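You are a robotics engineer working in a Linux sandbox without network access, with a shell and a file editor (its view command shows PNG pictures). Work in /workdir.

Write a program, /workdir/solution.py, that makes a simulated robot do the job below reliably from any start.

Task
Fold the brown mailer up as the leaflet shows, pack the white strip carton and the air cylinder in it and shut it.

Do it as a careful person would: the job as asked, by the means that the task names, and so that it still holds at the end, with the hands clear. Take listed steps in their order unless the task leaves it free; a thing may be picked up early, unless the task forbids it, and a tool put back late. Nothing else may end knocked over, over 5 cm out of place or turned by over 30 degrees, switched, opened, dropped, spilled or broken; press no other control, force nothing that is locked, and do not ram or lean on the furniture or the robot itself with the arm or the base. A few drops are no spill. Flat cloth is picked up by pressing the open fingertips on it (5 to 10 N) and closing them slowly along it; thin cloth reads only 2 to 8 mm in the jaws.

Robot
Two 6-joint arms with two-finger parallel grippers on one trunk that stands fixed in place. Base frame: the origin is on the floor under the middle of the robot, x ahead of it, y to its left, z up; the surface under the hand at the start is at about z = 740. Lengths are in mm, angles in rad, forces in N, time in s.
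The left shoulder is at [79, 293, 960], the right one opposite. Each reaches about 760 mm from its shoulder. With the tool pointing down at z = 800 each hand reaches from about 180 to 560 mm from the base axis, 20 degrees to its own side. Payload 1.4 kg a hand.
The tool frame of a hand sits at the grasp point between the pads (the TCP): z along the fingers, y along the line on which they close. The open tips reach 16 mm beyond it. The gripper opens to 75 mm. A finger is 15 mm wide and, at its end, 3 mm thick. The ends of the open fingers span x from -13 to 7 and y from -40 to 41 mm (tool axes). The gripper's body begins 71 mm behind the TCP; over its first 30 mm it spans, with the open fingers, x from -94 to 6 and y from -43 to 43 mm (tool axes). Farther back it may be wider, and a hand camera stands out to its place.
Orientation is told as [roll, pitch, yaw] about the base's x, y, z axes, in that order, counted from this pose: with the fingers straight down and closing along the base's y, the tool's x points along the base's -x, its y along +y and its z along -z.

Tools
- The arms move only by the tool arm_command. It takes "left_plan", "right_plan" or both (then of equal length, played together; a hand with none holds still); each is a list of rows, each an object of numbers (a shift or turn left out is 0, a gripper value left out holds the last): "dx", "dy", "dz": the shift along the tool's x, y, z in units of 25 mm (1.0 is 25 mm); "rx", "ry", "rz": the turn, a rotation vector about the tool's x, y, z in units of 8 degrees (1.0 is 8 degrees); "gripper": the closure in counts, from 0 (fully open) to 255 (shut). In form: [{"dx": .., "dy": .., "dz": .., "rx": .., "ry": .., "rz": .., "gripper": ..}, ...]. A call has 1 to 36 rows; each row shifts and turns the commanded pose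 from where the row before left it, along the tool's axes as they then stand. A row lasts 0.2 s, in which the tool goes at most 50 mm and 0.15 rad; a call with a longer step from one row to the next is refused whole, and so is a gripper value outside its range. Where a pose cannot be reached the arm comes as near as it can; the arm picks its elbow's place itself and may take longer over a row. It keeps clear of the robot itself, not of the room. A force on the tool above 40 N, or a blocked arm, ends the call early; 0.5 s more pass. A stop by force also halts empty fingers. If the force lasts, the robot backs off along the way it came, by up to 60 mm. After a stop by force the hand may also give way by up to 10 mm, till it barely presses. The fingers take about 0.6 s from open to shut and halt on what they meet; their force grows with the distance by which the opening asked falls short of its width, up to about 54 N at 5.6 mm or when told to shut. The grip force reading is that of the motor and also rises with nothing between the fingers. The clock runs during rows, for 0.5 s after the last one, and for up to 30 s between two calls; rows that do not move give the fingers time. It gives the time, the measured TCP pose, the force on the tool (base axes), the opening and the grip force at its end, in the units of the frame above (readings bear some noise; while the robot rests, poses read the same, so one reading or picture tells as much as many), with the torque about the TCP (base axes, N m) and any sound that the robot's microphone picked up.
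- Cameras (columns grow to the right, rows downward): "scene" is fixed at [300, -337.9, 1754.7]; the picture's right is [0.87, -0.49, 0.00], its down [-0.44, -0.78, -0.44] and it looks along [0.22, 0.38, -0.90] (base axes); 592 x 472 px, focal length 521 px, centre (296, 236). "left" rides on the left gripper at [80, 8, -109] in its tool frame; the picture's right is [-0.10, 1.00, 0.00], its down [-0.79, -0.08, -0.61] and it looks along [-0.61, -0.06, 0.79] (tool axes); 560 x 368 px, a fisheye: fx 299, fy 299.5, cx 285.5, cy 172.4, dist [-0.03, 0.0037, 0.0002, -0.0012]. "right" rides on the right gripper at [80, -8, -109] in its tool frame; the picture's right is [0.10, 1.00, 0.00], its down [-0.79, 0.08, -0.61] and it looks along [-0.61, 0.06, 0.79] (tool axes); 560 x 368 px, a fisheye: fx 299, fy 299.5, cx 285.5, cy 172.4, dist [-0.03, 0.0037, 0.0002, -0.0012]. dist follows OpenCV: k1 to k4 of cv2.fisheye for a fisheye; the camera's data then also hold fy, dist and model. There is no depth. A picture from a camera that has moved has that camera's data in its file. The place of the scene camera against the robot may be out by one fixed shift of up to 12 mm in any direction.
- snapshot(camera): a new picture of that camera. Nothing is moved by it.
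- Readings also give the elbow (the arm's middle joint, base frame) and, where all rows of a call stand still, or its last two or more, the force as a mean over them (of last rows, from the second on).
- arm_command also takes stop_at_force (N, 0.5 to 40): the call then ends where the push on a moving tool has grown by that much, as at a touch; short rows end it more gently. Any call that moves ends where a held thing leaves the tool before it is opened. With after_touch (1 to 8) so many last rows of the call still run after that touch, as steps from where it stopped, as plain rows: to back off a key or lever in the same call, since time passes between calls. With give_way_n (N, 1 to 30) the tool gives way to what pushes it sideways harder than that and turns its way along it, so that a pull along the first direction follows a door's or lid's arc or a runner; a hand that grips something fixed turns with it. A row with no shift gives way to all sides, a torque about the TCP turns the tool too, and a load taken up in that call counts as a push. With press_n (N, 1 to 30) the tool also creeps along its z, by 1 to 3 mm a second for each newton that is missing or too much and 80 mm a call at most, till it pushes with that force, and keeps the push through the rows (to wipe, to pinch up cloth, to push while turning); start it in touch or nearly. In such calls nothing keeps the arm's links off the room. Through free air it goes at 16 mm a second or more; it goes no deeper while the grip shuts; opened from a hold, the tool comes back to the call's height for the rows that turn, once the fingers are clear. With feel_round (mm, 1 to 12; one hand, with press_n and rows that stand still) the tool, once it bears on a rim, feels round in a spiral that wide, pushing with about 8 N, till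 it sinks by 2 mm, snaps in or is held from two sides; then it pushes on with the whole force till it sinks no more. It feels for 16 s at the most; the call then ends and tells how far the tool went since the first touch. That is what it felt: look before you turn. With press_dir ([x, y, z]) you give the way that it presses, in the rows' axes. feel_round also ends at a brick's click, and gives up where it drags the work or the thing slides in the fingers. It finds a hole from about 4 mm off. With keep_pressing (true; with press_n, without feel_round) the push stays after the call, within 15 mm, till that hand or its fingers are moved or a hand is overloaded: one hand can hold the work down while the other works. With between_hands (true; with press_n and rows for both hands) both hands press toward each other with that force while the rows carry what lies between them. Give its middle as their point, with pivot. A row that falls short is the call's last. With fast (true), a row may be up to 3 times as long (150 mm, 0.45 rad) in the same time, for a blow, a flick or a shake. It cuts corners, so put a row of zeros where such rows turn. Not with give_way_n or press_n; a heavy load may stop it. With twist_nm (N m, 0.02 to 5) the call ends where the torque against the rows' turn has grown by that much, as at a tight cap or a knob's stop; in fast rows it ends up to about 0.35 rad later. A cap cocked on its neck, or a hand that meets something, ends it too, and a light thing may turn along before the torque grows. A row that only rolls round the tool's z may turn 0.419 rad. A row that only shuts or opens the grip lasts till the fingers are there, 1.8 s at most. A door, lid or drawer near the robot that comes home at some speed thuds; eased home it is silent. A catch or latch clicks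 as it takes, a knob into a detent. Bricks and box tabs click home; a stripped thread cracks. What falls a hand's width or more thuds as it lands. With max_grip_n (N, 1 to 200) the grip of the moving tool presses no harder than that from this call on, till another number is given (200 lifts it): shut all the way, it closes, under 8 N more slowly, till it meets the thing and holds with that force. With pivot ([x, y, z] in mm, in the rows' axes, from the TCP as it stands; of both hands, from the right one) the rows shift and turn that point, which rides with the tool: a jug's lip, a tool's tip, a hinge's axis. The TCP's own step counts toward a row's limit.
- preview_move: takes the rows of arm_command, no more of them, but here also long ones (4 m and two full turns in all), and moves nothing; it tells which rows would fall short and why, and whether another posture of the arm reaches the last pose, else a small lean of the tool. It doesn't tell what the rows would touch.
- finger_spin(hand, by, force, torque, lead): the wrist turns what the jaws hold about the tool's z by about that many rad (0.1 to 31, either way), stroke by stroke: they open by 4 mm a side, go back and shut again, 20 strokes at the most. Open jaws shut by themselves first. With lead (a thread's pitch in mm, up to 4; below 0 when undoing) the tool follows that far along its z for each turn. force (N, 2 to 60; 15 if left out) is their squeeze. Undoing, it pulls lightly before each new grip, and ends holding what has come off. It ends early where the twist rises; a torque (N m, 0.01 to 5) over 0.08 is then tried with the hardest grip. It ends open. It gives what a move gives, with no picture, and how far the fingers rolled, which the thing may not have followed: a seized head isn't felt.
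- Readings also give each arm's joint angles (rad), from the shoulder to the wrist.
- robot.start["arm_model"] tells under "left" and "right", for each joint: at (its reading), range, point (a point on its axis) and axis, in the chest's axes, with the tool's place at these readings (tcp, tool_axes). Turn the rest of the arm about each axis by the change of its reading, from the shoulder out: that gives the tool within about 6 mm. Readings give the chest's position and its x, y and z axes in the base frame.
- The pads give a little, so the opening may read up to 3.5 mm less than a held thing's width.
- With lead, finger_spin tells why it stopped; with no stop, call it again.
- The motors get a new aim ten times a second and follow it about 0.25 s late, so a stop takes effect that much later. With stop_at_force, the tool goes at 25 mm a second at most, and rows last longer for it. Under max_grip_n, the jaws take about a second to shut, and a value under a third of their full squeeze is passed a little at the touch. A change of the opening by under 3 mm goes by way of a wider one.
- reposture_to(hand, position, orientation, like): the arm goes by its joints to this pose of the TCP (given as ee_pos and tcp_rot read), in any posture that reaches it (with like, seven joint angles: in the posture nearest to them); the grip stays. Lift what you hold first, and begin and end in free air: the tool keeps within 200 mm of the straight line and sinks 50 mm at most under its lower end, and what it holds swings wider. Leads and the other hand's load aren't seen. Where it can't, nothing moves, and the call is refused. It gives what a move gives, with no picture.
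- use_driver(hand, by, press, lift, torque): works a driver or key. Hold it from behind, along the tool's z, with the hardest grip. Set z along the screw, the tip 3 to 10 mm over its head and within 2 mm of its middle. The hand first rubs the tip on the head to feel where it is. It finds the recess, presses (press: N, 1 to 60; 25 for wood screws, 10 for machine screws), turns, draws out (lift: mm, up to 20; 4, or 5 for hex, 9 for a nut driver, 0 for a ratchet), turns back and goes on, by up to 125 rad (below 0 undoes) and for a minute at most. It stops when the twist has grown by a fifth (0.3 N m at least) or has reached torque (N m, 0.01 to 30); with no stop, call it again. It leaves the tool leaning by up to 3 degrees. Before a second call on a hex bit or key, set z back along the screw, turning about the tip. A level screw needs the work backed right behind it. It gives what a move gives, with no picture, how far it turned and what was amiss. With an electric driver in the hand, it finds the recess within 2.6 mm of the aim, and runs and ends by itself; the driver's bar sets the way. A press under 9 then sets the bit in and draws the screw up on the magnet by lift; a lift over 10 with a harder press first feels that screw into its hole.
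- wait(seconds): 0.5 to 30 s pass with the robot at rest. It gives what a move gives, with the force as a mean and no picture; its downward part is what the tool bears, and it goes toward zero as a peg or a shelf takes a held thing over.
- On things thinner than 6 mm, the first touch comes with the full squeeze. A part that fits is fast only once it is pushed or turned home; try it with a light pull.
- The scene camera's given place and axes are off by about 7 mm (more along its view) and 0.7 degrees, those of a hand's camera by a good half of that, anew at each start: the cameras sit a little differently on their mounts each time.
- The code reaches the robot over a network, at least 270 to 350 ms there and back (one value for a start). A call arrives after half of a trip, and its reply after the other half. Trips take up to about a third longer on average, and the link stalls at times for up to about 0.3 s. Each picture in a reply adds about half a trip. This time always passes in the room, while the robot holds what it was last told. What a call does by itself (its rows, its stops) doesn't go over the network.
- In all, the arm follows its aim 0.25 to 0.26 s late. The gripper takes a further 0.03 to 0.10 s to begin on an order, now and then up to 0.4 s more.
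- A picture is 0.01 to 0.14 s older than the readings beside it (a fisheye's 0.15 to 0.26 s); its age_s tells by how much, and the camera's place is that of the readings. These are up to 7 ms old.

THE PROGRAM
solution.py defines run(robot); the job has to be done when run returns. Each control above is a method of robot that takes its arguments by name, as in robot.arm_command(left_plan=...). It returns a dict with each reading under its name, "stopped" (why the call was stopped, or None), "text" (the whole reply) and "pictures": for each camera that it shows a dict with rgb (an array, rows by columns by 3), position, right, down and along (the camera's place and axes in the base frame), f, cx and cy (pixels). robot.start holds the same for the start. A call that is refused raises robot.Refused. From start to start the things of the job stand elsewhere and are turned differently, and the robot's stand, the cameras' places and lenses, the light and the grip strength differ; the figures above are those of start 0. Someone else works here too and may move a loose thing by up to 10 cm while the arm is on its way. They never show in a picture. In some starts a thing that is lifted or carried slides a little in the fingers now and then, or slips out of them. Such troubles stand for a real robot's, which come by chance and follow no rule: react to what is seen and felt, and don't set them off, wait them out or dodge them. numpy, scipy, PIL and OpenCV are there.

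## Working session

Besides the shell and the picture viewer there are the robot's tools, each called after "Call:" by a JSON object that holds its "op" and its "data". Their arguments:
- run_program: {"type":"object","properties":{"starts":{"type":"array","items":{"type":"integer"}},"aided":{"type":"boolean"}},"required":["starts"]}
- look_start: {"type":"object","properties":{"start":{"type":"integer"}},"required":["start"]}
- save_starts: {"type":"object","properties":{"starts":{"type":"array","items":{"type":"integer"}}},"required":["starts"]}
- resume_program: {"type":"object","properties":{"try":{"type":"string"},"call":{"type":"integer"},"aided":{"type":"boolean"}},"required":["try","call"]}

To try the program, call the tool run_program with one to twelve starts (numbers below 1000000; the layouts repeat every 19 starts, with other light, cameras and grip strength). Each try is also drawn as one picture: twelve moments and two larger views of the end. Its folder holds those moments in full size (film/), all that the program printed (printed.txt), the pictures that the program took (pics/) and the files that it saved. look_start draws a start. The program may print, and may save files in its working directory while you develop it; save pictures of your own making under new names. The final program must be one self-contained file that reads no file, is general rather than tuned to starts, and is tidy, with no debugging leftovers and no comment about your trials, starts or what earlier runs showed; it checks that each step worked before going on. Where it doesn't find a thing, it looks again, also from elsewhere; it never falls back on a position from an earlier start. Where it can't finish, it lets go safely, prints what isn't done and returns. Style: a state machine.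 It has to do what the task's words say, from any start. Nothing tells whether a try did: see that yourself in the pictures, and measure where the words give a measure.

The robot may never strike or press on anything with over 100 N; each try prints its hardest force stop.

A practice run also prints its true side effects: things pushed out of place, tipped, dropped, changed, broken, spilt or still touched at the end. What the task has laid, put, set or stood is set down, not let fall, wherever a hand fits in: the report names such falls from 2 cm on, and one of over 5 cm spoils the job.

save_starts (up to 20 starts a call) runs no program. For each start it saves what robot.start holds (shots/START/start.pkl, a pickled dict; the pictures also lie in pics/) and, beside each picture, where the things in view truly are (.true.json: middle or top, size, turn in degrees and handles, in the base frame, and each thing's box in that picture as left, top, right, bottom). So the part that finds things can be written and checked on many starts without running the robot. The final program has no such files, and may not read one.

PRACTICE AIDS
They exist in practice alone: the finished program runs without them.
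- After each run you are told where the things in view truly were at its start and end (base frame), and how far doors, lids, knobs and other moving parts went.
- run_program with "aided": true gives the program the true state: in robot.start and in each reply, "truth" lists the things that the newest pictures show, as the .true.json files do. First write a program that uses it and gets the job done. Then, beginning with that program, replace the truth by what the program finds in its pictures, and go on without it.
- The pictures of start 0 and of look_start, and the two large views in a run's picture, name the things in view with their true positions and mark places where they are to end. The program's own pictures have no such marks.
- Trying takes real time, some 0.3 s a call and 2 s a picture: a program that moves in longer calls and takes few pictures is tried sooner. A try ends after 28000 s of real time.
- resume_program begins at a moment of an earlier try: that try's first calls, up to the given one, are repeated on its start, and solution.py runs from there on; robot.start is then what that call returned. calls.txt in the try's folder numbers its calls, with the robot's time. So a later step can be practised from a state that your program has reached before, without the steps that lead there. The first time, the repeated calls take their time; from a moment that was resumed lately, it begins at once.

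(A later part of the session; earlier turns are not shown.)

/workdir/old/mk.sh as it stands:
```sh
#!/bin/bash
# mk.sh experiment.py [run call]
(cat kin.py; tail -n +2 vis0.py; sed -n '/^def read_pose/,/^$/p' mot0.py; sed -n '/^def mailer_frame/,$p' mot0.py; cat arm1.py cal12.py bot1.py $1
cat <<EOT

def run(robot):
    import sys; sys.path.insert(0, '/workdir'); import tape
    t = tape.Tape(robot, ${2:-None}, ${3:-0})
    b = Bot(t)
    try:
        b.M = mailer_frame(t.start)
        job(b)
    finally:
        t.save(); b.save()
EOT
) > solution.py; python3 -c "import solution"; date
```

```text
truly, at the end (base frame, mm): brown mailer middle [375.0, 17.0, 741.0], turned -93.0 degrees; white strip carton middle [403.0, 18.0, 753.0], turned 87.0 degrees; brown mailer inside top [379.0, 17.0, 743.0], turned -93.0 degrees; air cylinder middle [348.0, 7.0, 752.0], turned -93.0 degrees; leaflet middle [295.0, 611.0, 873.0], turned 180.0 degrees; green plug gauge middle [482.0, -528.0, 782.0], turned -90.0 degrees; red plug gauge middle [482.0, -458.0, 782.0], turned -90.0 degrees; brown mailer left lid wing middle [413.0, 111.0, 861.0], turned to 80.1 degrees (shut 90.0, open 0.0); brown mailer left wall top middle [381.0, 117.0, 805.0], turned to 76.0 degrees (shut 90.0, open 0.0); yellow oil bottle middle [512.0, -602.0, 790.0], turned -90.0 degrees; brown mailer left outer wall middle [381.0, 121.0, 773.0], turned to 89.7 degrees (shut 90.0, open 0.0); brown mailer left inner wall middle [381.0, 114.0, 775.0], turned to 103.1 degrees (shut 90.0, open 0.0); brown mailer tuck flap middle [400.0, 16.0, 927.0], turned to 68.0 degrees (shut 90.0, open 0.0); brown mailer left back ear middle [414.0, 115.0, 772.0], turned to 89.5 degrees (shut 90.0, open 0.0)
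truly, parts that move: brown mailer left inner wall turns from 90 (shut) to 0 (open) degrees: 0 at the start, 0 to 135.3 on the way, 103.1 at the end; brown mailer left wall top turns from 90 (shut) to 0 (open) degrees: 0 at the start, 0 to 79.8 on the way, 76 at the end; brown mailer left back ear turns from 90 (shut) to 0 (open) degrees: 0 at the start, -14.6 to 150.2 on the way, 89.5 at the end; brown mailer left outer wall turns from 90 (shut) to 0 (open) degrees: -0 at the start, -0 to 90.4 on the way, 89.7 at the end; brown mailer left lid wing turns from 90 (shut) to 0 (open) degrees: 0 at the start, -0.1 to 136.1 on the way, 80.1 at the end; brown mailer left front ear turns from 90 (shut) to 0 (open) degrees: -0 at the start, -10.4 to 146.8 on the way, 89.5 at the end; brown mailer back wall turns from 90 (shut) to 0 (open) degrees: -0 at the start, -0 to 141.9 on the way, 89 at the end; brown mailer lid turns from 90 (shut) to 0 (open) degrees: -0 at the start, -1.9 to 24.1 on the way, 5.3 at the end
TROUBLE 277 crease_side right an edge of the blank could not be lifted [('crease_side', 1358), ('take_edge', 1155)]
TROUBLE 292 crease_side right a move was cut short (stopped in row 4 (right hand): the force on the tool passed its limit at 40 N (the readings are fr [('crease_side', 1358), ('take_edge', 1142), ('scoop', 1120)]
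END None t=1087 ['M(375,17,-3.0)', 'flap=68', 'LBe=90', 'LFe=90', 'Li=103', 'Lo=90', 'Lt=76', 'Lw=80']

start 17: the program ran to its end; ended at 24 s after 16 calls; force stops 0; side effects: none; picture: runs/056_start17/film.png
truly, at the start (base frame, mm): brown mailer middle [298.0, -78.0, 741.0], turned -55.0 degrees; white strip carton middle [450.0, -396.0, 750.0], turned 138.0 degrees; brown mailer inside top [302.0, -76.0, 743.0], turned -55.0 degrees; air cylinder middle [353.0, 300.0, 749.0], turned 133.0 degrees; green plug gauge middle [432.0, -578.0, 782.0], turned -90.0 degrees; brown mailer left outer wall middle [222.0, 33.0, 741.0], turned to -0.0 degrees (shut 90.0, open 0.0); brown mailer left back ear middle [300.0, 76.0, 741.0], turned to 0.0 degrees (shut 90.0, open 0.0); brown mailer left wall top middle [202.0, 62.0, 741.0], turned to 0.0 degrees (shut 90.0, open 0.0); red plug gauge middle [432.0, -508.0, 782.0], turned -90.0 degrees; brown mailer left inner wall middle [182.0, 90.0, 741.0], turned to 0.0 degrees (shut 90.0, open 0.0); brown mailer back wall middle [373.0, -26.0, 741.0], turned to -0.0 degrees (shut 90.0, open 0.0); yellow oil bottle middle [462.0, -652.0, 790.0], turned -90.0 degrees; brown mailer left front ear middle [153.0, -25.0, 741.0], turned to -0.0 degrees (shut 90.0, open 0.0); brown mailer left lid wing middle [381.0, 119.0, 741.0], turned to 0.0 degrees (shut 90.0, open 0.0); brown mailer front wall middle [224.0, -129.0, 741.0], turned to 0.0 degrees (shut 90.0, open 0.0); brown mailer lid middle [446.0, 24.0, 741.0], turned to -0.0 degrees (shut 90.0, open 0.0)
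truly, at the end (base frame, mm): brown mailer middle [298.0, -78.0, 741.0], turned -55.0 degrees; white strip carton middle [450.0, -396.0, 750.0], turned 138.0 degrees; brown mailer inside top [302.0, -76.0, 743.0], turned -55.0 degrees; air cylinder middle [353.0, 300.0, 749.0], turned 133.0 degrees; leaflet middle [245.0, 561.0, 873.0], turned 180.0 degrees; green plug gauge middle [432.0, -578.0, 782.0], turned -90.0 degrees; red plug gauge middle [432.0, -508.0, 782.0], turned -90.0 degrees; yellow oil bottle middle [462.0, -652.0, 790.0], turned -90.0 degrees; brown mailer left lid wing middle [381.0, 119.0, 741.0], turned to 0.0 degrees (shut 90.0, open 0.0)
truly, parts that move: brown mailer left outer wall turns from 90 (shut) to 0 (open) degrees: -0 at the start, -0 to -0 on the way, -0 at the end; brown mailer left back ear turns from 90 (shut) to 0 (open) degrees: 0 at the start, 0 to 0 on the way, 0 at the end; brown mailer left wall top turns from 90 (shut) to 0 (open) degrees: 0 at the start, 0 to 0 on the way, 0 at the end; brown mailer left inner wall turns from 90 (shut) to 0 (open) degrees: 0 at the start, 0 to 0 on the way, 0 at the end; brown mailer back wall turns from 90 (shut) to 0 (open) degrees: -0 at the start, -0 to -0 on the way, -0 at the end; brown mailer left front ear turns from 90 (shut) to 0 (open) degrees: -0 at the start, -0 to -0 on the way, -0 at the end; brown mailer left lid wing turns from 90 (shut) to 0 (open) degrees: 0 at the start, 0 to 0 on the way, 0 at the end; brown mailer front wall turns from 90 (shut) to 0 (open) degrees: 0 at the start, 0 to 0 on the way, 0 at the end
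TROUBLE 5 survey the blank was not found [('survey', 940)]
TROUBLE 8 survey the blank was not found [('survey', 940)]
TROUBLE 11 survey the blank was not found [('survey', 940)]
TROUBLE 14 survey the blank was not found [('survey', 940)]
END survey t=24 ['M(298,-78,35.0)']
```

```bash
cd /workdir && wc -l src/*.py && cat mk.sh tr.sh && cat src/e_job.py
```

```text
  140 src/a_geo.py
  296 src/b_arm.py
   35 src/c_box.py
  321 src/d_see.py
  117 src/dev.py
  730 src/e_job.py
 1639 total
#!/bin/bash
# mk.sh FIRST LAST [run call]   (- for none)
q() { [ "$1" = "-" ] && echo None || echo "'$1'"; }
(cat src/[a-y]_*.py | sed 's/#% //'; cat src/dev.py; [ -f src/over.py ] && cat src/over.py
echo "FIRST=$(q "$1"); LAST=$(q "$2"); RESUME=${3:+('$3',$4)}${3:+ or }None") > solution.py; python3 -c "import solution"; date
#!/bin/bash
# tr.sh DIR FROM [N] [width]
sed -n "/^== .* $2/,\$p" runs/$1*/trace.txt | head -${3:-60} | cut -c1-${4:-200}
# ---------------------------------------------------------------- the job

SIDEWAYS = (340, -55, 90)      # where the mailer lies while its front and back walls are raised
STRAIGHT = (370, 15, 0)         # and where it stands from then on
WORK_AREA = [(100, -130), (300, -315), (465, -315), (570, -265), (590, 0), (570, 285), (470, 345), (325, 345), (100, 130)]
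PARKS = {'carton': (555, -300), 'cylinder': (535, 340)}
ASIDE = {'left': Way((300, 410, 1045), aim(0, 22), width=OPEN), 'right': Way((230, -540, 1045), aim(-40, 22), width=OPEN)}
OVER_LID = [Way((-25, 170, 110), lean(25), width=0), Way((-40, 170, 215), lean(10, 0, 20)), Way((-20, 120, 258), lean(10, 0, 35)), Way((10, 0, 258), lean(20, 0, 35))]
MATCH = .62                    # how well an item's print has to be matched
FIT = .7                       # and how much of the mailer's outline
PINCH = 0.3                    # the opening to ask for on card
FRONT, BACK, SIDE = (59, 121.5), (59, 122, 237, 293), (103.4, 166.4, 173.2, 234.7)


def on_wall(x, hinge, angle, r, R, push=0, off=3, **rest):
    """The fingertip on the outside of a wall that stands at that angle on the crease y = hinge."""
    along = np.array([0, cosd(angle), sind(angle)])
    out = np.array([0, sind(angle), -cosd(angle)])
    return Way((x, hinge, CARD / 2) + r * along + off * out, R, push=-push * out, **rest)


def on_panel(name, point, angles, R, push=0, off=3, **rest):
    """The fingertip on the outside of a panel, at a point that is told as the blank lies flat."""
    T = panel_poses(angles)[name]
    return Way(apply(T, (*point, -off)), R, push=push * T[:3, 2], **rest)


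def by_edge(x, creases, angles, deep=18, tilt=0, pull=0, down=0, width=PINCH):
    """The jaws on the free edge of a strip of panels; its creases and, last, its edge lie flat at the given y."""
    P, turned = np.array([x, creases[0], CARD / 2]), 0
    for angle, length in zip(angles, np.diff(creases)):
        turned += angle
        along = np.array([0, cosd(turned), sind(turned)])
        P = P + length * along
    return Way(P - deep * along, lean(90 - turned, 0, tilt), push=pull * along + (0, 0, -down), width=width)


def over(grip):
    """The way above a grip from which the hand's camera sees the whole item."""
    return grip.but(P=(45 * np.sign(grip.R[0, 0]) + 85 * -grip.R[0, 2], 0, 100), width=OPEN)


def footprint(name, margin=0):
    return [(x, y, 0) for x, y in band(-ITEMS[name][0] / 2 - margin, ITEMS[name][0] / 2 + margin, ITEMS[name][1] / 2 + margin)]


class Floor:
    """A map of the table, in cells of 4 mm."""

    POINTS = np.dstack([*np.meshgrid(np.arange(0, 800, 4.), np.arange(-600, 600, 4.)), np.full((300, 200), TABLE)])

    @staticmethod
    def cells(*polygons):
        mask = np.zeros((300, 200), np.uint8)
        for P in polygons:
            cv2.fillPoly(mask, [((np.array(P)[:, :2] + (0, 600)) / 4).round().astype(np.int32)], 1)
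        return mask > 0


class Job:
    def __init__(self, robot):
        self.arms = Arms(robot)
        self.eyes = Eyes(self.arms)
        self.box, self.angles, self.items, self.doubts = np.eye(4), {}, {}, {}

    @property
    def frame(self):
        """The mailer's frame, turned by quarters to lie about as the robot's does."""
        return self.box @ pose(R=rz(-90 * round(yaw_of(self.box) / 90)))

    def move(self, paths, **how):
        """Takes hands through ways that are given for the left hand in the working frame."""
        self.arms.go({h: [w.sided(h).moved(self.frame) for w in ways] for h, ways in paths.items()}, **how)

    def press(self, hand, way, force=16, drag=0):
        self.arms.press(hand, way.but(push=(0, drag, -force)).sided(hand).moved(self.frame))

    def firmly(self, hand, ways, **how):
        """Takes a hand through ways one by one, and makes up for how far it is held back."""
        more = np.zeros(3)
        for way in ways:
            self.move({hand: [way.shifted(*more)]}, **how)
            lag = self.arms.lag(hand) @ self.frame[:3, :3] * (1, SIGN[hand], 1)
            more = np.clip(more + .7 * (lag - more), -20, 20)

    def here(self, hand):
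        return self.arms.way[hand].moved(inv(self.frame)).sided(hand)

    def fit(self, shift, turn):
        """Fits the mailer's pose and angles to a new picture, and tells whether the picture bears them out."""
        names, box, known = list(PANELS)[1:] + ['tilt'], self.box, self.angles
        sigma = np.array([self.doubts.get(n, 7 if n in known else 1.5 * (n in PANELS)) for n in names])
        mean = np.array([known.get(n, 0) for n in names])
        flat = lambda u: box @ pose((shift * u[0], shift * u[1], 0), rz(turn * u[2]))
        state = lambda u: (flat(u) @ about((59, 0, 0), (0, 1, 0), abs(sigma[-1] * u[-1])), dict(zip(names, mean + sigma * u[3:])))
        u, covariance, share = settle([self.eyes.look('scene')], state, 3 + len(names))
        angles = state(u)[1]
        self.box, self.angles = flat(u), {n: angles[n] for n in PANELS if n in known or n in self.doubts}
        #% self.arms.robot.compare(self, angles, dict(zip(['x', 'y', 'yaw'] + names, np.sqrt(np.diag(covariance)) * np.r_[shift, shift, turn, sigma])), share)
        return share > FIT

    def doubt(self, *names, by=25):
        """Notes the creases that are about to be worked, whose angles may then be far from the known ones."""
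        self.doubts = dict.fromkeys(names, by)

    def see(self, angles=(), shift=10, turn=3):
        """Looks at the mailer, which should now have these angles."""
        self.angles.update(angles)
        if not (self.fit(shift, turn) or self.fit(2 * shift, 2 * turn)):
            raise Trouble('the mailer does not look as it should')
        self.doubts = {}

    def let_go(self):
        """Opens jaws that hold the card, backs the hands out along their fingers and stands aside."""
        for h in HANDS:
            way = self.arms.way[h].but(push=(0, 0, 0), width=self.arms.width(h) + 12 * (1 < self.arms.width(h) < 50))
            back = way.but(P=way.P - 45 * way.R[:, 2])
            if way.P[2] < TABLE + 240:
                self.arms.go({h: [way, back if self.arms.reaches(h, back) else way]}, step=12, max_grip_n=200)
        self.stand_aside()
        self.arms.anchor()

    def stand_aside(self):
        """Takes the hands straight up, as far as they reach, and then out of the scene camera's view of the table."""
        for h in HANDS:
            way = self.arms.way[h].but(push=(0, 0, 0))
            if gap(way.T, ASIDE[h].T)[0] > 30:
                above = [way.but(P=(*way.P[:2], z)) for z in np.arange(TABLE + 260, way.P[2], -30)]
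                self.arms.go({h: [next((up for up in above if self.arms.reaches(h, up)), way)]})
                self.arms.travel(h, ASIDE[h])

    def viewpoint(self, hand, R, taken):
        """A way, far from those taken, from which the hand's camera sees much of the flat blank."""
        def worth(way):
            P = apply(inv(way.T @ self.arms.model[hand].lens) @ self.box, OUTLINE_POINT)
            pixels = np.abs(lens(self.arms.robot.start['pictures'][hand], P) - (280, 160))
            seen = (pixels < (250, 140)).all(1) & (np.linalg.norm(P, axis=1) < 450)
            return seen.sum() + .2 * min([np.linalg.norm(way.P - other.P) for other in taken] + [150])
        ways = [Way(P, R).sided(hand) for P in itertools.product(range(280, 461, 45), range(-100, 261, 45), (815, 880))]
        return next(way for way in sorted(ways, key=worth, reverse=True) if self.arms.reaches(hand, way, 20))

    def survey(self):
        """Finds the blank and, by views of it, the errors of the arms and the cameras."""
        self.stand_aside()
        scene = self.eyes.look('scene')
        box = scene.find_blank()
        if box is None:
            raise Trouble('the blank was not found')
        self.box, shots = box, []
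        for h in HANDS:
            ways = []
            for stance in ((0, -90, 30), (0, -55, 0), (50, -10, 0), (55, 0, 25), (15, 0, 25), (10, 55, 0), (0, 0, 0)):
                ways.append(self.viewpoint(h, lean(*stance), ways))
                self.arms.travel(h, ways[-1], rest=2)
                view = self.eyes.look(h)
                shots.append((h, self.arms.joints(h), view))
            self.arms.travel(h, ASIDE[h])
        box = self.eyes.calibrate(box, scene, shots)
        if box is None:
            raise Trouble('the views of the blank do not agree')
        self.box = box
        #% self.arms.robot.gauge(self)
        return 'clear_table'

    def find(self, name):
        """Looks for an item all over the table, with the arms out of the way."""
        self.stand_aside()
        view = self.eyes.look('scene')
        value, place = view.find_item(name, (450, 200 * SIGN[ITEM_HAND[name]]), 400)
        #% self.arms.robot.compare_item(name, value, place)
        if value < MATCH:
            raise Trouble(f'the {name} was not found')
        self.items[name] = place
        flat = view.cover(self.box, self.angles) | view.fill([view.pixels(apply(place, footprint(name, 22)))])
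        self.eyes.note_room(view.bare() | ndimage.binary_dilation(flat, iterations=4))

    def holds(self, name, goal):
        """The best grip on an item (in its own frame) with which it can be set at the goal, and its pose there."""
        hand, place = ITEM_HAND[name], self.items[name]
        grips = [(abs(shift) + abs(tilt), Way((shift, 0, 7), aim(heading, tilt))) for heading in (0, 180)
                 for shift in (0, -20, 20, -40, 40) for tilt in (0, 15, -15, 30, -30, 42) if abs(shift) < ITEMS[name][0] / 3]
        options = [(cost + 15 * (self.eyes.risk(grip.moved(place)) + self.eyes.risk(grip.moved(T))), grip, T)
                   for cost, grip in grips for T in (goal, goal @ pose(R=rz(180)))]
        for _, grip, T in sorted(options, key=lambda option: option[0]):
            if all(self.arms.reaches(hand, way) for way in (grip.moved(place), over(grip).moved(place), grip.moved(T), grip.moved(T).shifted(z=85))):
                return grip, T
        return None, None

    def look_at(self, name, near, reach, level=0):
        """An item's pose as its hand's camera sees it near a point, or None."""
        value, place = self.eyes.look(ITEM_HAND[name]).find_item(name, near, reach, level)
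        #% self.arms.robot.compare_item(name, value, place)
        return place if value > MATCH else None

    def pick(self, name, goal):
        """Takes an item so that it can be set down at the goal. Gives the hand's ways at both places."""
        hand = ITEM_HAND[name]
        for _ in range(6):
            place = self.items[name]
            grip, turned = self.holds(name, goal)
            if grip is None:
                self.fetch(name)
                continue
            self.arms.travel(hand, over(grip).moved(place), rest=1)
            seen = self.look_at(name, place[:3, 3], 110)
            if seen is None:
                self.find(name)
                continue
            self.items[name] = seen @ pose(R=rz(180 * (abs(yaw_of(inv(place) @ seen)) > 90)))
            if gap(place, self.items[name])[0] > 15 or gap(place, self.items[name])[1] > .17:
                continue
            start = grip.moved(self.items[name])
            self.arms.go({hand: [start.shifted(z=45), start]}, step=22, rest=1)
            self.arms.go({hand: [start.but(width=0)]}, rest=3, max_grip_n=30)
            if abs(self.arms.width(hand) - ITEMS[name][1]) < 6:
                return start, grip.moved(turned)
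            self.arms.go({hand: [start.but(width=OPEN)]}, rest=2, max_grip_n=200)
            self.arms.go({hand: [start.shifted(z=85)]})
        raise Trouble(f'the {name} could not be picked up')

    def fetch(self, name):
        """Draws an item that can't be gripped where it lies toward its parking place, under a fingertip."""
        hand, (length, _, height) = ITEM_HAND[name], ITEMS[name]
        ends = apply(self.items[name], [(s * (length / 2 - 22), 0, height) for s in (1, -1)])
        P = min(ends, key=lambda end: self.arms.span(hand, end))
        step = unit(np.r_[np.subtract(PARKS[name], (70, 0)) - P[:2], 0])
        at = lambda far, z, push: Way(P + far * step + (0, 0, z), self.arms.stance(hand, P + far * step), push=push, width=0)
        self.arms.travel(hand, at(0, 70, (0, 0, 0)))
        self.arms.go({hand: [at(0, 12, (0, 0, 0))]}, rest=1)
        self.arms.go({hand: [at(0, 0, (0, 0, -3.5)), at(110, 0, 1.5 * step + (0, 0, -3.5))]}, step=10)
        self.arms.go({hand: [at(110, 0, (0, 0, 0)), at(110, 70, (0, 0, 0))]}, step=15)
        self.find(name)

    def transfer(self, name, goal, height, room=30, via=None):
        """Picks an item up and sets it down at the goal, coming from the point via. The jaws open by `room` there."""
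        hand = ITEM_HAND[name]
        for _ in range(6):
            start, end = self.pick(name, goal)
            try:
                self.arms.go({hand: [start.shifted(z=height)]}, step=30, keep=True)
                self.arms.travel(hand, end.shifted(z=height) if via is None else end.but(P=(*via[:2], end.P[2] + height)), keep=True)
                self.arms.go({hand: [end.shifted(z=height), end.shifted(z=14)]}, step=25, keep=True)
                if self.arms.width(hand) > ITEMS[name][1] - 6:
                    break
            except Slip:
                pass
            self.find(name)
        else:
            raise Trouble(f'the {name} keeps slipping out of the jaws')
        self.arms.go({hand: [end.but(push=(0, 0, -2))]}, step=8, rest=1)
        self.arms.go({hand: [end.but(width=min(ITEMS[name][1] + room, OPEN))]}, rest=2, max_grip_n=200)
        self.arms.go({hand: [end.shifted(z=30), end.shifted(z=95)]}, step=20)
        self.items[name] = goal

    def clear_table(self):
        """Moves the items out of the room that the work needs, to bare parts of the table."""
        stops = [blend(self.box, on_table(*SIDEWAYS), s) for s in np.linspace(0, 1, 25)]
        panels = [np.c_[outline, np.zeros(len(outline))] for _, _, _, outline in PANELS.values()]
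        needed = Floor.cells(WORK_AREA) | ndimage.binary_dilation(Floor.cells(*[apply(T, P) for T in stops for P in panels]), iterations=5)
        for name in ITEMS:
            self.find(name)
        for name in ITEMS:
            if (needed & Floor.cells(apply(self.items[name], footprint(name)))).any():
                self.transfer(name, self.parking(name, needed), 35)
< truncated lines 281-493 >
...': [grip(goal, 40)]}, rest=1)
        self.arms.go({'right': [grip(goal, 40).shifted(z=55), Way((-115, 0, 100), aim(0)).moved(goal)]})
        self.see()
        return 'turn_back'

    def rise(self, hand):
        """The ways that take a hand out of the box and to its own side."""
        now = self.here(hand).but(push=(0, 0, 0))
        return [now, now.but(P=(now.P[0] - 25, now.P[1] + 12, 95)) if now.P[2] < 90 else now, Way((-45, 200, 130), lean(20, 0, 15))]

    def hold(self, hand, z=CARD):
        """Pins the base to the table, through what lies on it up to the height z."""
        way = Way((-14, 8 - z / 3, z), lean(23 - z / 5, 0, 25), (6.5, 3, 16), width=0)
        if not self.arms.presses(hand):
            self.move({h: self.rise(h) for h in HANDS})
            self.move({hand: [way.but(P=(-45, 150, 110)), way.but(P=(-40, 20, 95)), way.shifted(z=14)]})
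            self.press(hand, way)

    def front_ear(self, hand):
        at = lambda a, out, heading, back, f, off=4: on_panel('left front ear', (-83, 142), {**self.angles, 'left front ear': a}, lean(out, heading, 0, back), f, off, width=0)
        first = at(0, 10, 68, 20, 0, 18)
        self.move({hand: [first.shifted(z=70), first]})
        #@ **{hand + ' front ear': 70}
        self.move({hand: [at(0, 10, 68, 20, 0), at(35, 15, 58, 18, 1), at(70, 25, 35, 16, 1.5)]}, step=9)
        #@ **{hand + ' front ear': 140}
        self.move({hand: [at(95, 32, 15, 18, 1.5), at(120, 38, 0, 18, 1.5), at(140, 42, 0, 16, 2)]}, step=9)
        self.arms.robot.snapshot(camera='scene')
        self.arms.wait(7)
        #@ **{hand + ' front ear': 83}
        self.move({hand: [at(110, 40, 0, 18, 1), at(83, 40, 0, 18, 0, 10), at(83, 45, 0, 10, 0, 60).shifted(z=10)]}, step=15)

    def back_ear(self, hand):
        at = lambda a, out, tilt, f, off=6: on_panel('left back ear', (86, 142), {**self.angles, 'left back ear': a}, lean(out, 0, tilt), f, off, width=0)
        first = at(0, 62, -8, 0, 20)
        self.move({hand: [first.shifted(-60, 50, 15), first.shifted(0, 45, 10), first]})
        #@ **{hand + ' back ear': 70}
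        self.move({hand: [at(0, 62, -8, 0), at(35, 62, 0, 1), at(70, 62, 12, 2)]}, step=9)
        #@ **{hand + ' back ear': 140}
        self.move({hand: [at(95, 62, 24, 2.5), at(120, 60, 30, 3), at(148, 63, 32, 4.5)]}, step=9)
        self.arms.robot.snapshot(camera='scene')
        self.arms.wait(7)
        #@ **{hand + ' back ear': 83}
        self.move({hand: [at(110, 60, 30, 1), at(83, 55, 20, 0, 12), at(83, 45, 15, 0, 60).shifted(-20, 0, 15)]}, step=15)

    def square(self):
        """Pushes the front and back walls, which have given way, upright again."""
        hand = 'left'
        if min(self.angles['back'], self.angles['front']) > 75:
            return 'crease_side left'
        self.hold('right')
        back = lambda a, y, f=0, off=8: on_panel('back', (160, y), {'back': a}, lean(62, 0, -10), f, off, width=0)
        #@ back=66
        self.move({hand: [back(66, 165, 0, 20).shifted(x=-50, z=-20), back(66, 165, 0, 16), back(66, 108, 0, 16)]}, step=20)
        #@ back=92
        self.move({hand: [back(93, 108, 1)]}, step=8, rest=2)
        #@ back=83
        self.move({hand: [back(78, 108), back(78, 170, 0, 12)]}, step=15)
        front = lambda a, y, f=0, off=4: on_panel('front', (-106, y), {'front': a}, lean(10, 62, 0, 20), f, off, width=0)
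        #@ front=66
        self.move({hand: [Way((20, 180, 70), lean(40, 20, 0, 10)), front(66, 150, 0, 14).shifted(z=20), front(66, 70, 0, 14)]}, step=25)
        #@ front=92
        self.move({hand: [front(92, 70, 2)]}, step=8, rest=2)
        #@ front=83
        self.move({hand: [front(78, 70), front(78, 90, 0, 8).shifted(z=50)]}, step=15)
        self.see({'back': 81, 'front': 81})
        return 'square'

    def ears(self, hand):
        front, back = f'{hand} front ear', f'{hand} back ear'
        if min(self.angles.get(front, 0), self.angles.get(back, 0)) > 60:
            return 'ears left' if hand == 'right' else 'square'
        self.doubt(front, back)
        self.hold(OTHER[hand])
        if self.angles.get(front, 0) <= 60:
            self.front_ear(hand)
        if self.angles.get(back, 0) <= 60:
            self.back_ear(hand)
        self.see({front: 86, back: 82, 'back': 67, 'front': 72})
        return f'ears {hand}'

    def crease_side(self, hand):
        """Raises a side wall by its edge, then bends the inner wall against the outer one."""
        arc = lambda outer, bend, **how: by_edge(-6, SIDE, (outer, bend / 2, bend / 2), tilt=24, **how)
        names = [f'{hand} {part}' for part in ('outer', 'top', 'inner')]
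        if self.angles.get(names[1], 0) + self.angles.get(names[2], 0) > 40:
            return f'roll_side {hand}'
        self.doubt(names[0], names[2], by=20)
        self.hold(OTHER[hand])
        #@ later={hand + ' outer': 12, hand + ' top': 9, hand + ' inner': 9}
        self.take_edge(hand, names, SIDE, (32, 8, 7), arc(24, 10))
        #@ **{hand + ' outer': 82, hand + ' top': 0, hand + ' inner': 0}
        self.move({hand: [arc(45, 6, pull=2), arc(65, 4, pull=2), arc(82, 2, pull=1)]}, step=10)
        self.arms.wait(2)
        #@ **{hand + ' outer': 25, hand + ' top': 20, hand + ' inner': 20}
        self.move({hand: [arc(55, 10), arc(25, 40, down=1.5)]}, step=10)
        self.check_pinch(hand)
        self.move({OTHER[hand]: self.rise(OTHER[hand])})
        #@ **{hand + ' outer': 0, hand + ' top': 59, hand + ' inner': 59}
        self.move({hand: [arc(2, 65, down=2.5), arc(0, 90, down=3), arc(0, 118, down=3)]}, step=8)
        self.arms.wait(4)
        #@ **{hand + ' outer': 35, hand + ' top': 36, hand + ' inner': 36}
        self.move({hand: [arc(15, 90, down=1), arc(35, 72)]}, step=10)
        #@ **{hand + ' outer': 42}
        self.move({hand: [arc(38, 72, width=45), arc(42, 66, deep=-25, width=45), Way((-20, 215, 150), lean(15, 0, 18))]}, step=15)
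        self.see(zip(names, (21, 1, 60)))
        return f'crease_side {hand}'

    def roll_side(self, hand):
        """One jaw stands the outer wall up, the other leads the inner wall over, and the palm presses its tabs home."""
        x, r = -6, 36
        names = [f'{hand} {part}' for part in ('outer', 'top', 'inner')]
        start = self.angles[names[0]]
        if start > 78:
            return 'crease_side right' if hand == 'left' else 'pack'
        def lead(outer, bend, out, tilt, inward=0, down=0, width=None, off=2):
            angles = {'left outer': outer, 'left top': bend * bend / 400, 'left inner': bend - bend * bend / 400}
            way = on_panel('left inner', (x, SIDE[2] + r), angles, lean(out, 0, tilt), 0, off)
            width = width or (SIDE[0] + 2 - way.P[1]) / cosd(out)
            return way.but(at=(0, -width / 2, 16), push=(0, -inward, -down), width=width)
        self.doubt(names[0])
        self.hold(OTHER[hand])
        first = lead(start, 60, 58, 12, width=50, off=22)
        self.move({hand: [first.shifted(y=25, z=70), first]})
        #@ **{hand + ' outer': 70, hand + ' top': 5, hand + ' inner': 70}
        self.move({hand: [lead(start, 60, 58, 12, width=50)] + [lead(45, 66, 56, 14, 1.2, 0, 54)] * int(start < 40) + [lead(70, 72, 54, 17, 2, 0, 56)]}, step=9)
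        #@ **{hand + ' outer': 90}
        self.firmly(hand, [lead(84, 72, 51, 19, 2.5, 0, 57), lead(90, 76, 47, 20, 2.5)], step=7)
        self.arms.robot.snapshot(camera='scene')
        #@ **{hand + ' top': 75, hand + ' inner': 100}
        self.firmly(hand, [lead(90, bend, out, tilt, 2, down) for bend, out, tilt, down in
                           ((88, 40, 22, 1.5), (100, 33, 23, 2.5), (112, 28, 25, 3), (124, 23, 27, 3), (136, 18, 28, 2.5), (148, 13, 28, 2), (160, 8, 28, 1), (172, 3, 28, 0))], step=4)
        self.latch(hand)
        self.move({hand: self.rise(hand)[1:]})
        self.see({**dict.fromkeys(names, 90), 'back': 86, 'front': 86})
        if self.angles[names[0]] <= 78:
            self.angles.update(zip(names[1:], (28, 75)))
        return f'roll_side {hand}'

    def latch(self, hand):
        clicks = self.arms.clicks
        palm = lambda z, width, force=0: Way((-36, 100, z), lean(0, 0, 47), (6, 0, -71), (0, 0, -force), width)
        #@ **{hand + ' top': 60, hand + ' inner': 120}
        self.move({hand: [Way((-6, 100, 32), lean(0, 0, 28), width=11)]}, rest=2)
        self.move({hand: [palm(85, 11), palm(69, 11)]}, step=6, rest=1)
        for force, width in ((6, 11), (12, 11), (18, 11), (18, 7), (24, 7), (24, 11)):
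            self.move({hand: [palm(66, width, force)]}, rest=3)
            if self.arms.clicks > clicks:
                break
        self.arms.robot.snapshot(camera='scene')
        self.move({hand: [palm(66, width), palm(85, width)]}, step=8)
        if self.arms.clicks == clicks:
            def hook(out, s, down):
                width = (8 + s * sind(out)) / cosd(out)
                return Way((-6, 96, 66), lean(out, 0, 28), (0, -width / 2, 16 - s / cosd(28)), (0, 0, -down), width)
            self.move({hand: [hook(15, 30, 0), hook(30, 25, 0), hook(45, 20, 0)]}, step=6)
            for f in (5, 10, 16):
                self.move({hand: [hook(45, 20, f)]}, rest=2)
            for out, s in ((35, 22), (25, 25), (15, 28), (8, 30), (0, 32)):
                self.move({hand: [hook(out, s, 12)]}, step=5, rest=1)
            self.move({hand: [hook(0, 32, 0)]}, step=5, rest=1)
        self.move({hand: [self.here(hand).but(width=28)]}, rest=2)
        self.move({hand: [Way((-20, 100, 100), lean(0, 0, 28))]}, step=20)

    def pack(self):
        self.move({h: self.rise(h) for h in HANDS})
        self.transfer('carton', self.box @ pose((0, 0, CARD), rz(90)), 85, 9, apply(self.box, (-5, -230, 0)))
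        shove = lambda x, z, f=0: Way((x, 0, z), lean(0, -90, 0, 8), push=(f, 0, 0), width=0)
        self.move({'right': [shove(-28, 90), shove(-30, 12)]}, step=20)
        self.move({'right': [shove(7, 12, .5)]}, step=8, rest=1)
        self.move({'right': [shove(-8, 14), shove(-10, 95)] + self.rise('right')[2:]}, step=25)
        self.see()
        self.transfer('cylinder', self.box @ pose((-17, 0, CARD), rz(90)), 85, 8, apply(self.box, (-17, 230, 0)))
        self.move({'left': self.rise('left')})
        self.see()
        return 'wing left'

    def wing(self, hand):
        """Leads a wing of the lid round with the tip of one jaw and squeezes it against the lid, which the other jaw backs."""
        def lead(angle, push=0, off=2, width=None):
            way = on_panel('left wing', (172, 131), {**self.angles, 'left wing': angle}, lean(60, 88), push, off)
            width = width or on_panel('lid', (172, 0), self.angles, DOWN).P[0] - way.P[0]
            return way.but(at=(3, width / 2, 16), width=width)
        self.doubt(f'{hand} wing')
        self.hold(OTHER[hand], CARD + ITEMS['cylinder'][2])
        first = lead(0, 0, 22, width=30)
        self.move({hand: [first.shifted(-50, 75, 10), first.shifted(0, 55, 5), first]})
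        #@ **{hand + ' wing': 70}
        self.move({hand: [lead(0, 0, 5, width=30), lead(30, 2.5, 5, width=45), lead(70, 2, 3, 56)]}, step=8)
        self.arms.robot.snapshot(camera='scene')
        #@ **{hand + ' wing': 135}
        self.firmly(hand, [lead(90, 1.5, width=52), lead(105, 1.5), lead(120, 1), lead(135)], step=5)
        self.move({hand: [lead(146)]}, step=5)
        self.arms.robot.snapshot(camera='scene')
        self.arms.wait(7)
        #@ **{hand + ' wing': 80}
        self.move({hand: [lead(120, width=48), lead(95, width=56), lead(80, 0, 8, width=60), lead(80, 0, 50, width=60)]}, step=12)
        self.see({f'{hand} wing': 80})
        return 'wing right' if hand == 'left' else 'flap'

    def flap(self):
        """Takes the tuck flap by its end and gives it a first bend."""
        def grip(angle, out=0, width=PINCH):
            T = panel_poses({**self.angles, 'lid': self.angles['lid'] - max(angle - 45, 0) / 5, 'flap': angle})['flap']
            upright = panel_poses({'back': 90})['flap']
            return Way((275, 70, CARD / 2), upright[:3, :3].T @ lean(62, -90), width=width).shifted(y=out).moved(T)
        self.move({h: self.rise(h) for h in HANDS})
        self.move({'left': [grip(0, 110, 40).shifted(x=-50), grip(0, 50, 40), grip(0, 0, 40)]}, step=25, rest=1)
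        self.move({'left': [grip(0)]}, rest=1)
        #@ flap=84, lid=-3
        self.move({'left': [grip(a).but(push=(0, 0, -2)) for a in (15, 35, 55, 70, 84)]}, step=8, turn=.1)
        self.arms.robot.snapshot(camera='scene')
        self.arms.wait(2)
        #@ flap=50, lid=5
        self.move({'left': [grip(68), grip(52)]}, step=12)
        self.move({'left': [grip(52, 0, 20), grip(52, 60, 20)]}, step=20)
        self.see({'flap': 50})
        return 'tuck'

    def tuck(self):
        """Leads the flap down till the jaws span it and the lid as a wedge, carries that behind the front wall and presses the lid home."""
        def tips(lid, flap, reach):
            angles = {**self.angles, 'lid': lid, 'flap': flap}
            return on_panel('flap', (237 + 36, 0), angles, DOWN, off=1).P, on_panel('lid', (237 - reach, 0), angles, DOWN, off=1).P
        def lead(flap, tilt, width, up=0, down=0):
            P = tips(self.angles['lid'], flap, 0)[0]
            return Way(P + (0, 0, up), ry(-tilt) @ lean(20, -90), (5, -width / 2, 16), (0, 0, -down), width)
        def wedge(lid, flap, reach, push):
            front, back = tips(lid, flap, reach)
            width, tilt = np.linalg.norm(back - front), math.degrees(math.atan2(*(back - front)[::-2]))
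            return Way(back, ry(-tilt) @ lean(20, -90), (5, width / 2, 16), push * np.array([sind(lid), 0, -cosd(lid)]), width)
        start = self.angles['lid']
        self.move({'left': [lead(50, 10, 55, 40).shifted(-20, 130, 0), lead(50, 10, 55, 40), lead(50, 10, 55, 12)]})
        #@ flap=105
        self.move({'left': [lead(50, 10, 55), lead(72, 8, 52, 0, 2), lead(90, 5, 48, 0, 3), lead(105, 3, 44, 0, 3)]}, step=6)
        self.arms.robot.snapshot(camera='scene')
        for lid, flap, reach, push in ((start + 8, 113, 20, 3), (start + 20, 115, 28, 3), (38, 115, 34, 2.5), (50, 115, 36, 1.5), (60, 115, 36, 1), (70, 113, 36, .5)):
            #@ lid=lid, flap=flap
            self.move({'left': [wedge(lid, flap, reach, push)]}, step=5)
            self.arms.robot.snapshot(camera='scene')
        def press(lid, down=0, up=0):
            P = tips(lid, 90, 36)[1]
            return Way(P + (0, 0, up), ry(-22) @ lean(20, -90), (5, 32, 16), (0, 0, -down), 64)
        #@ flap=100
        self.move({'left': [press(71, 1)]}, step=5)
        #@ lid=92, flap=90
        self.move({'left': [press(82, 2), press(92, 5)]}, step=5, rest=2)
        self.arms.robot.snapshot(camera='scene')
        self.arms.wait(10)
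        self.move({'left': [press(92), press(92, 0, 15)]}, step=4)
        self.stand_aside()
        self.doubt('lid')
        self.see({'lid': 90, 'flap': 90})
        self.arms.wait(20)
        self.see()
```

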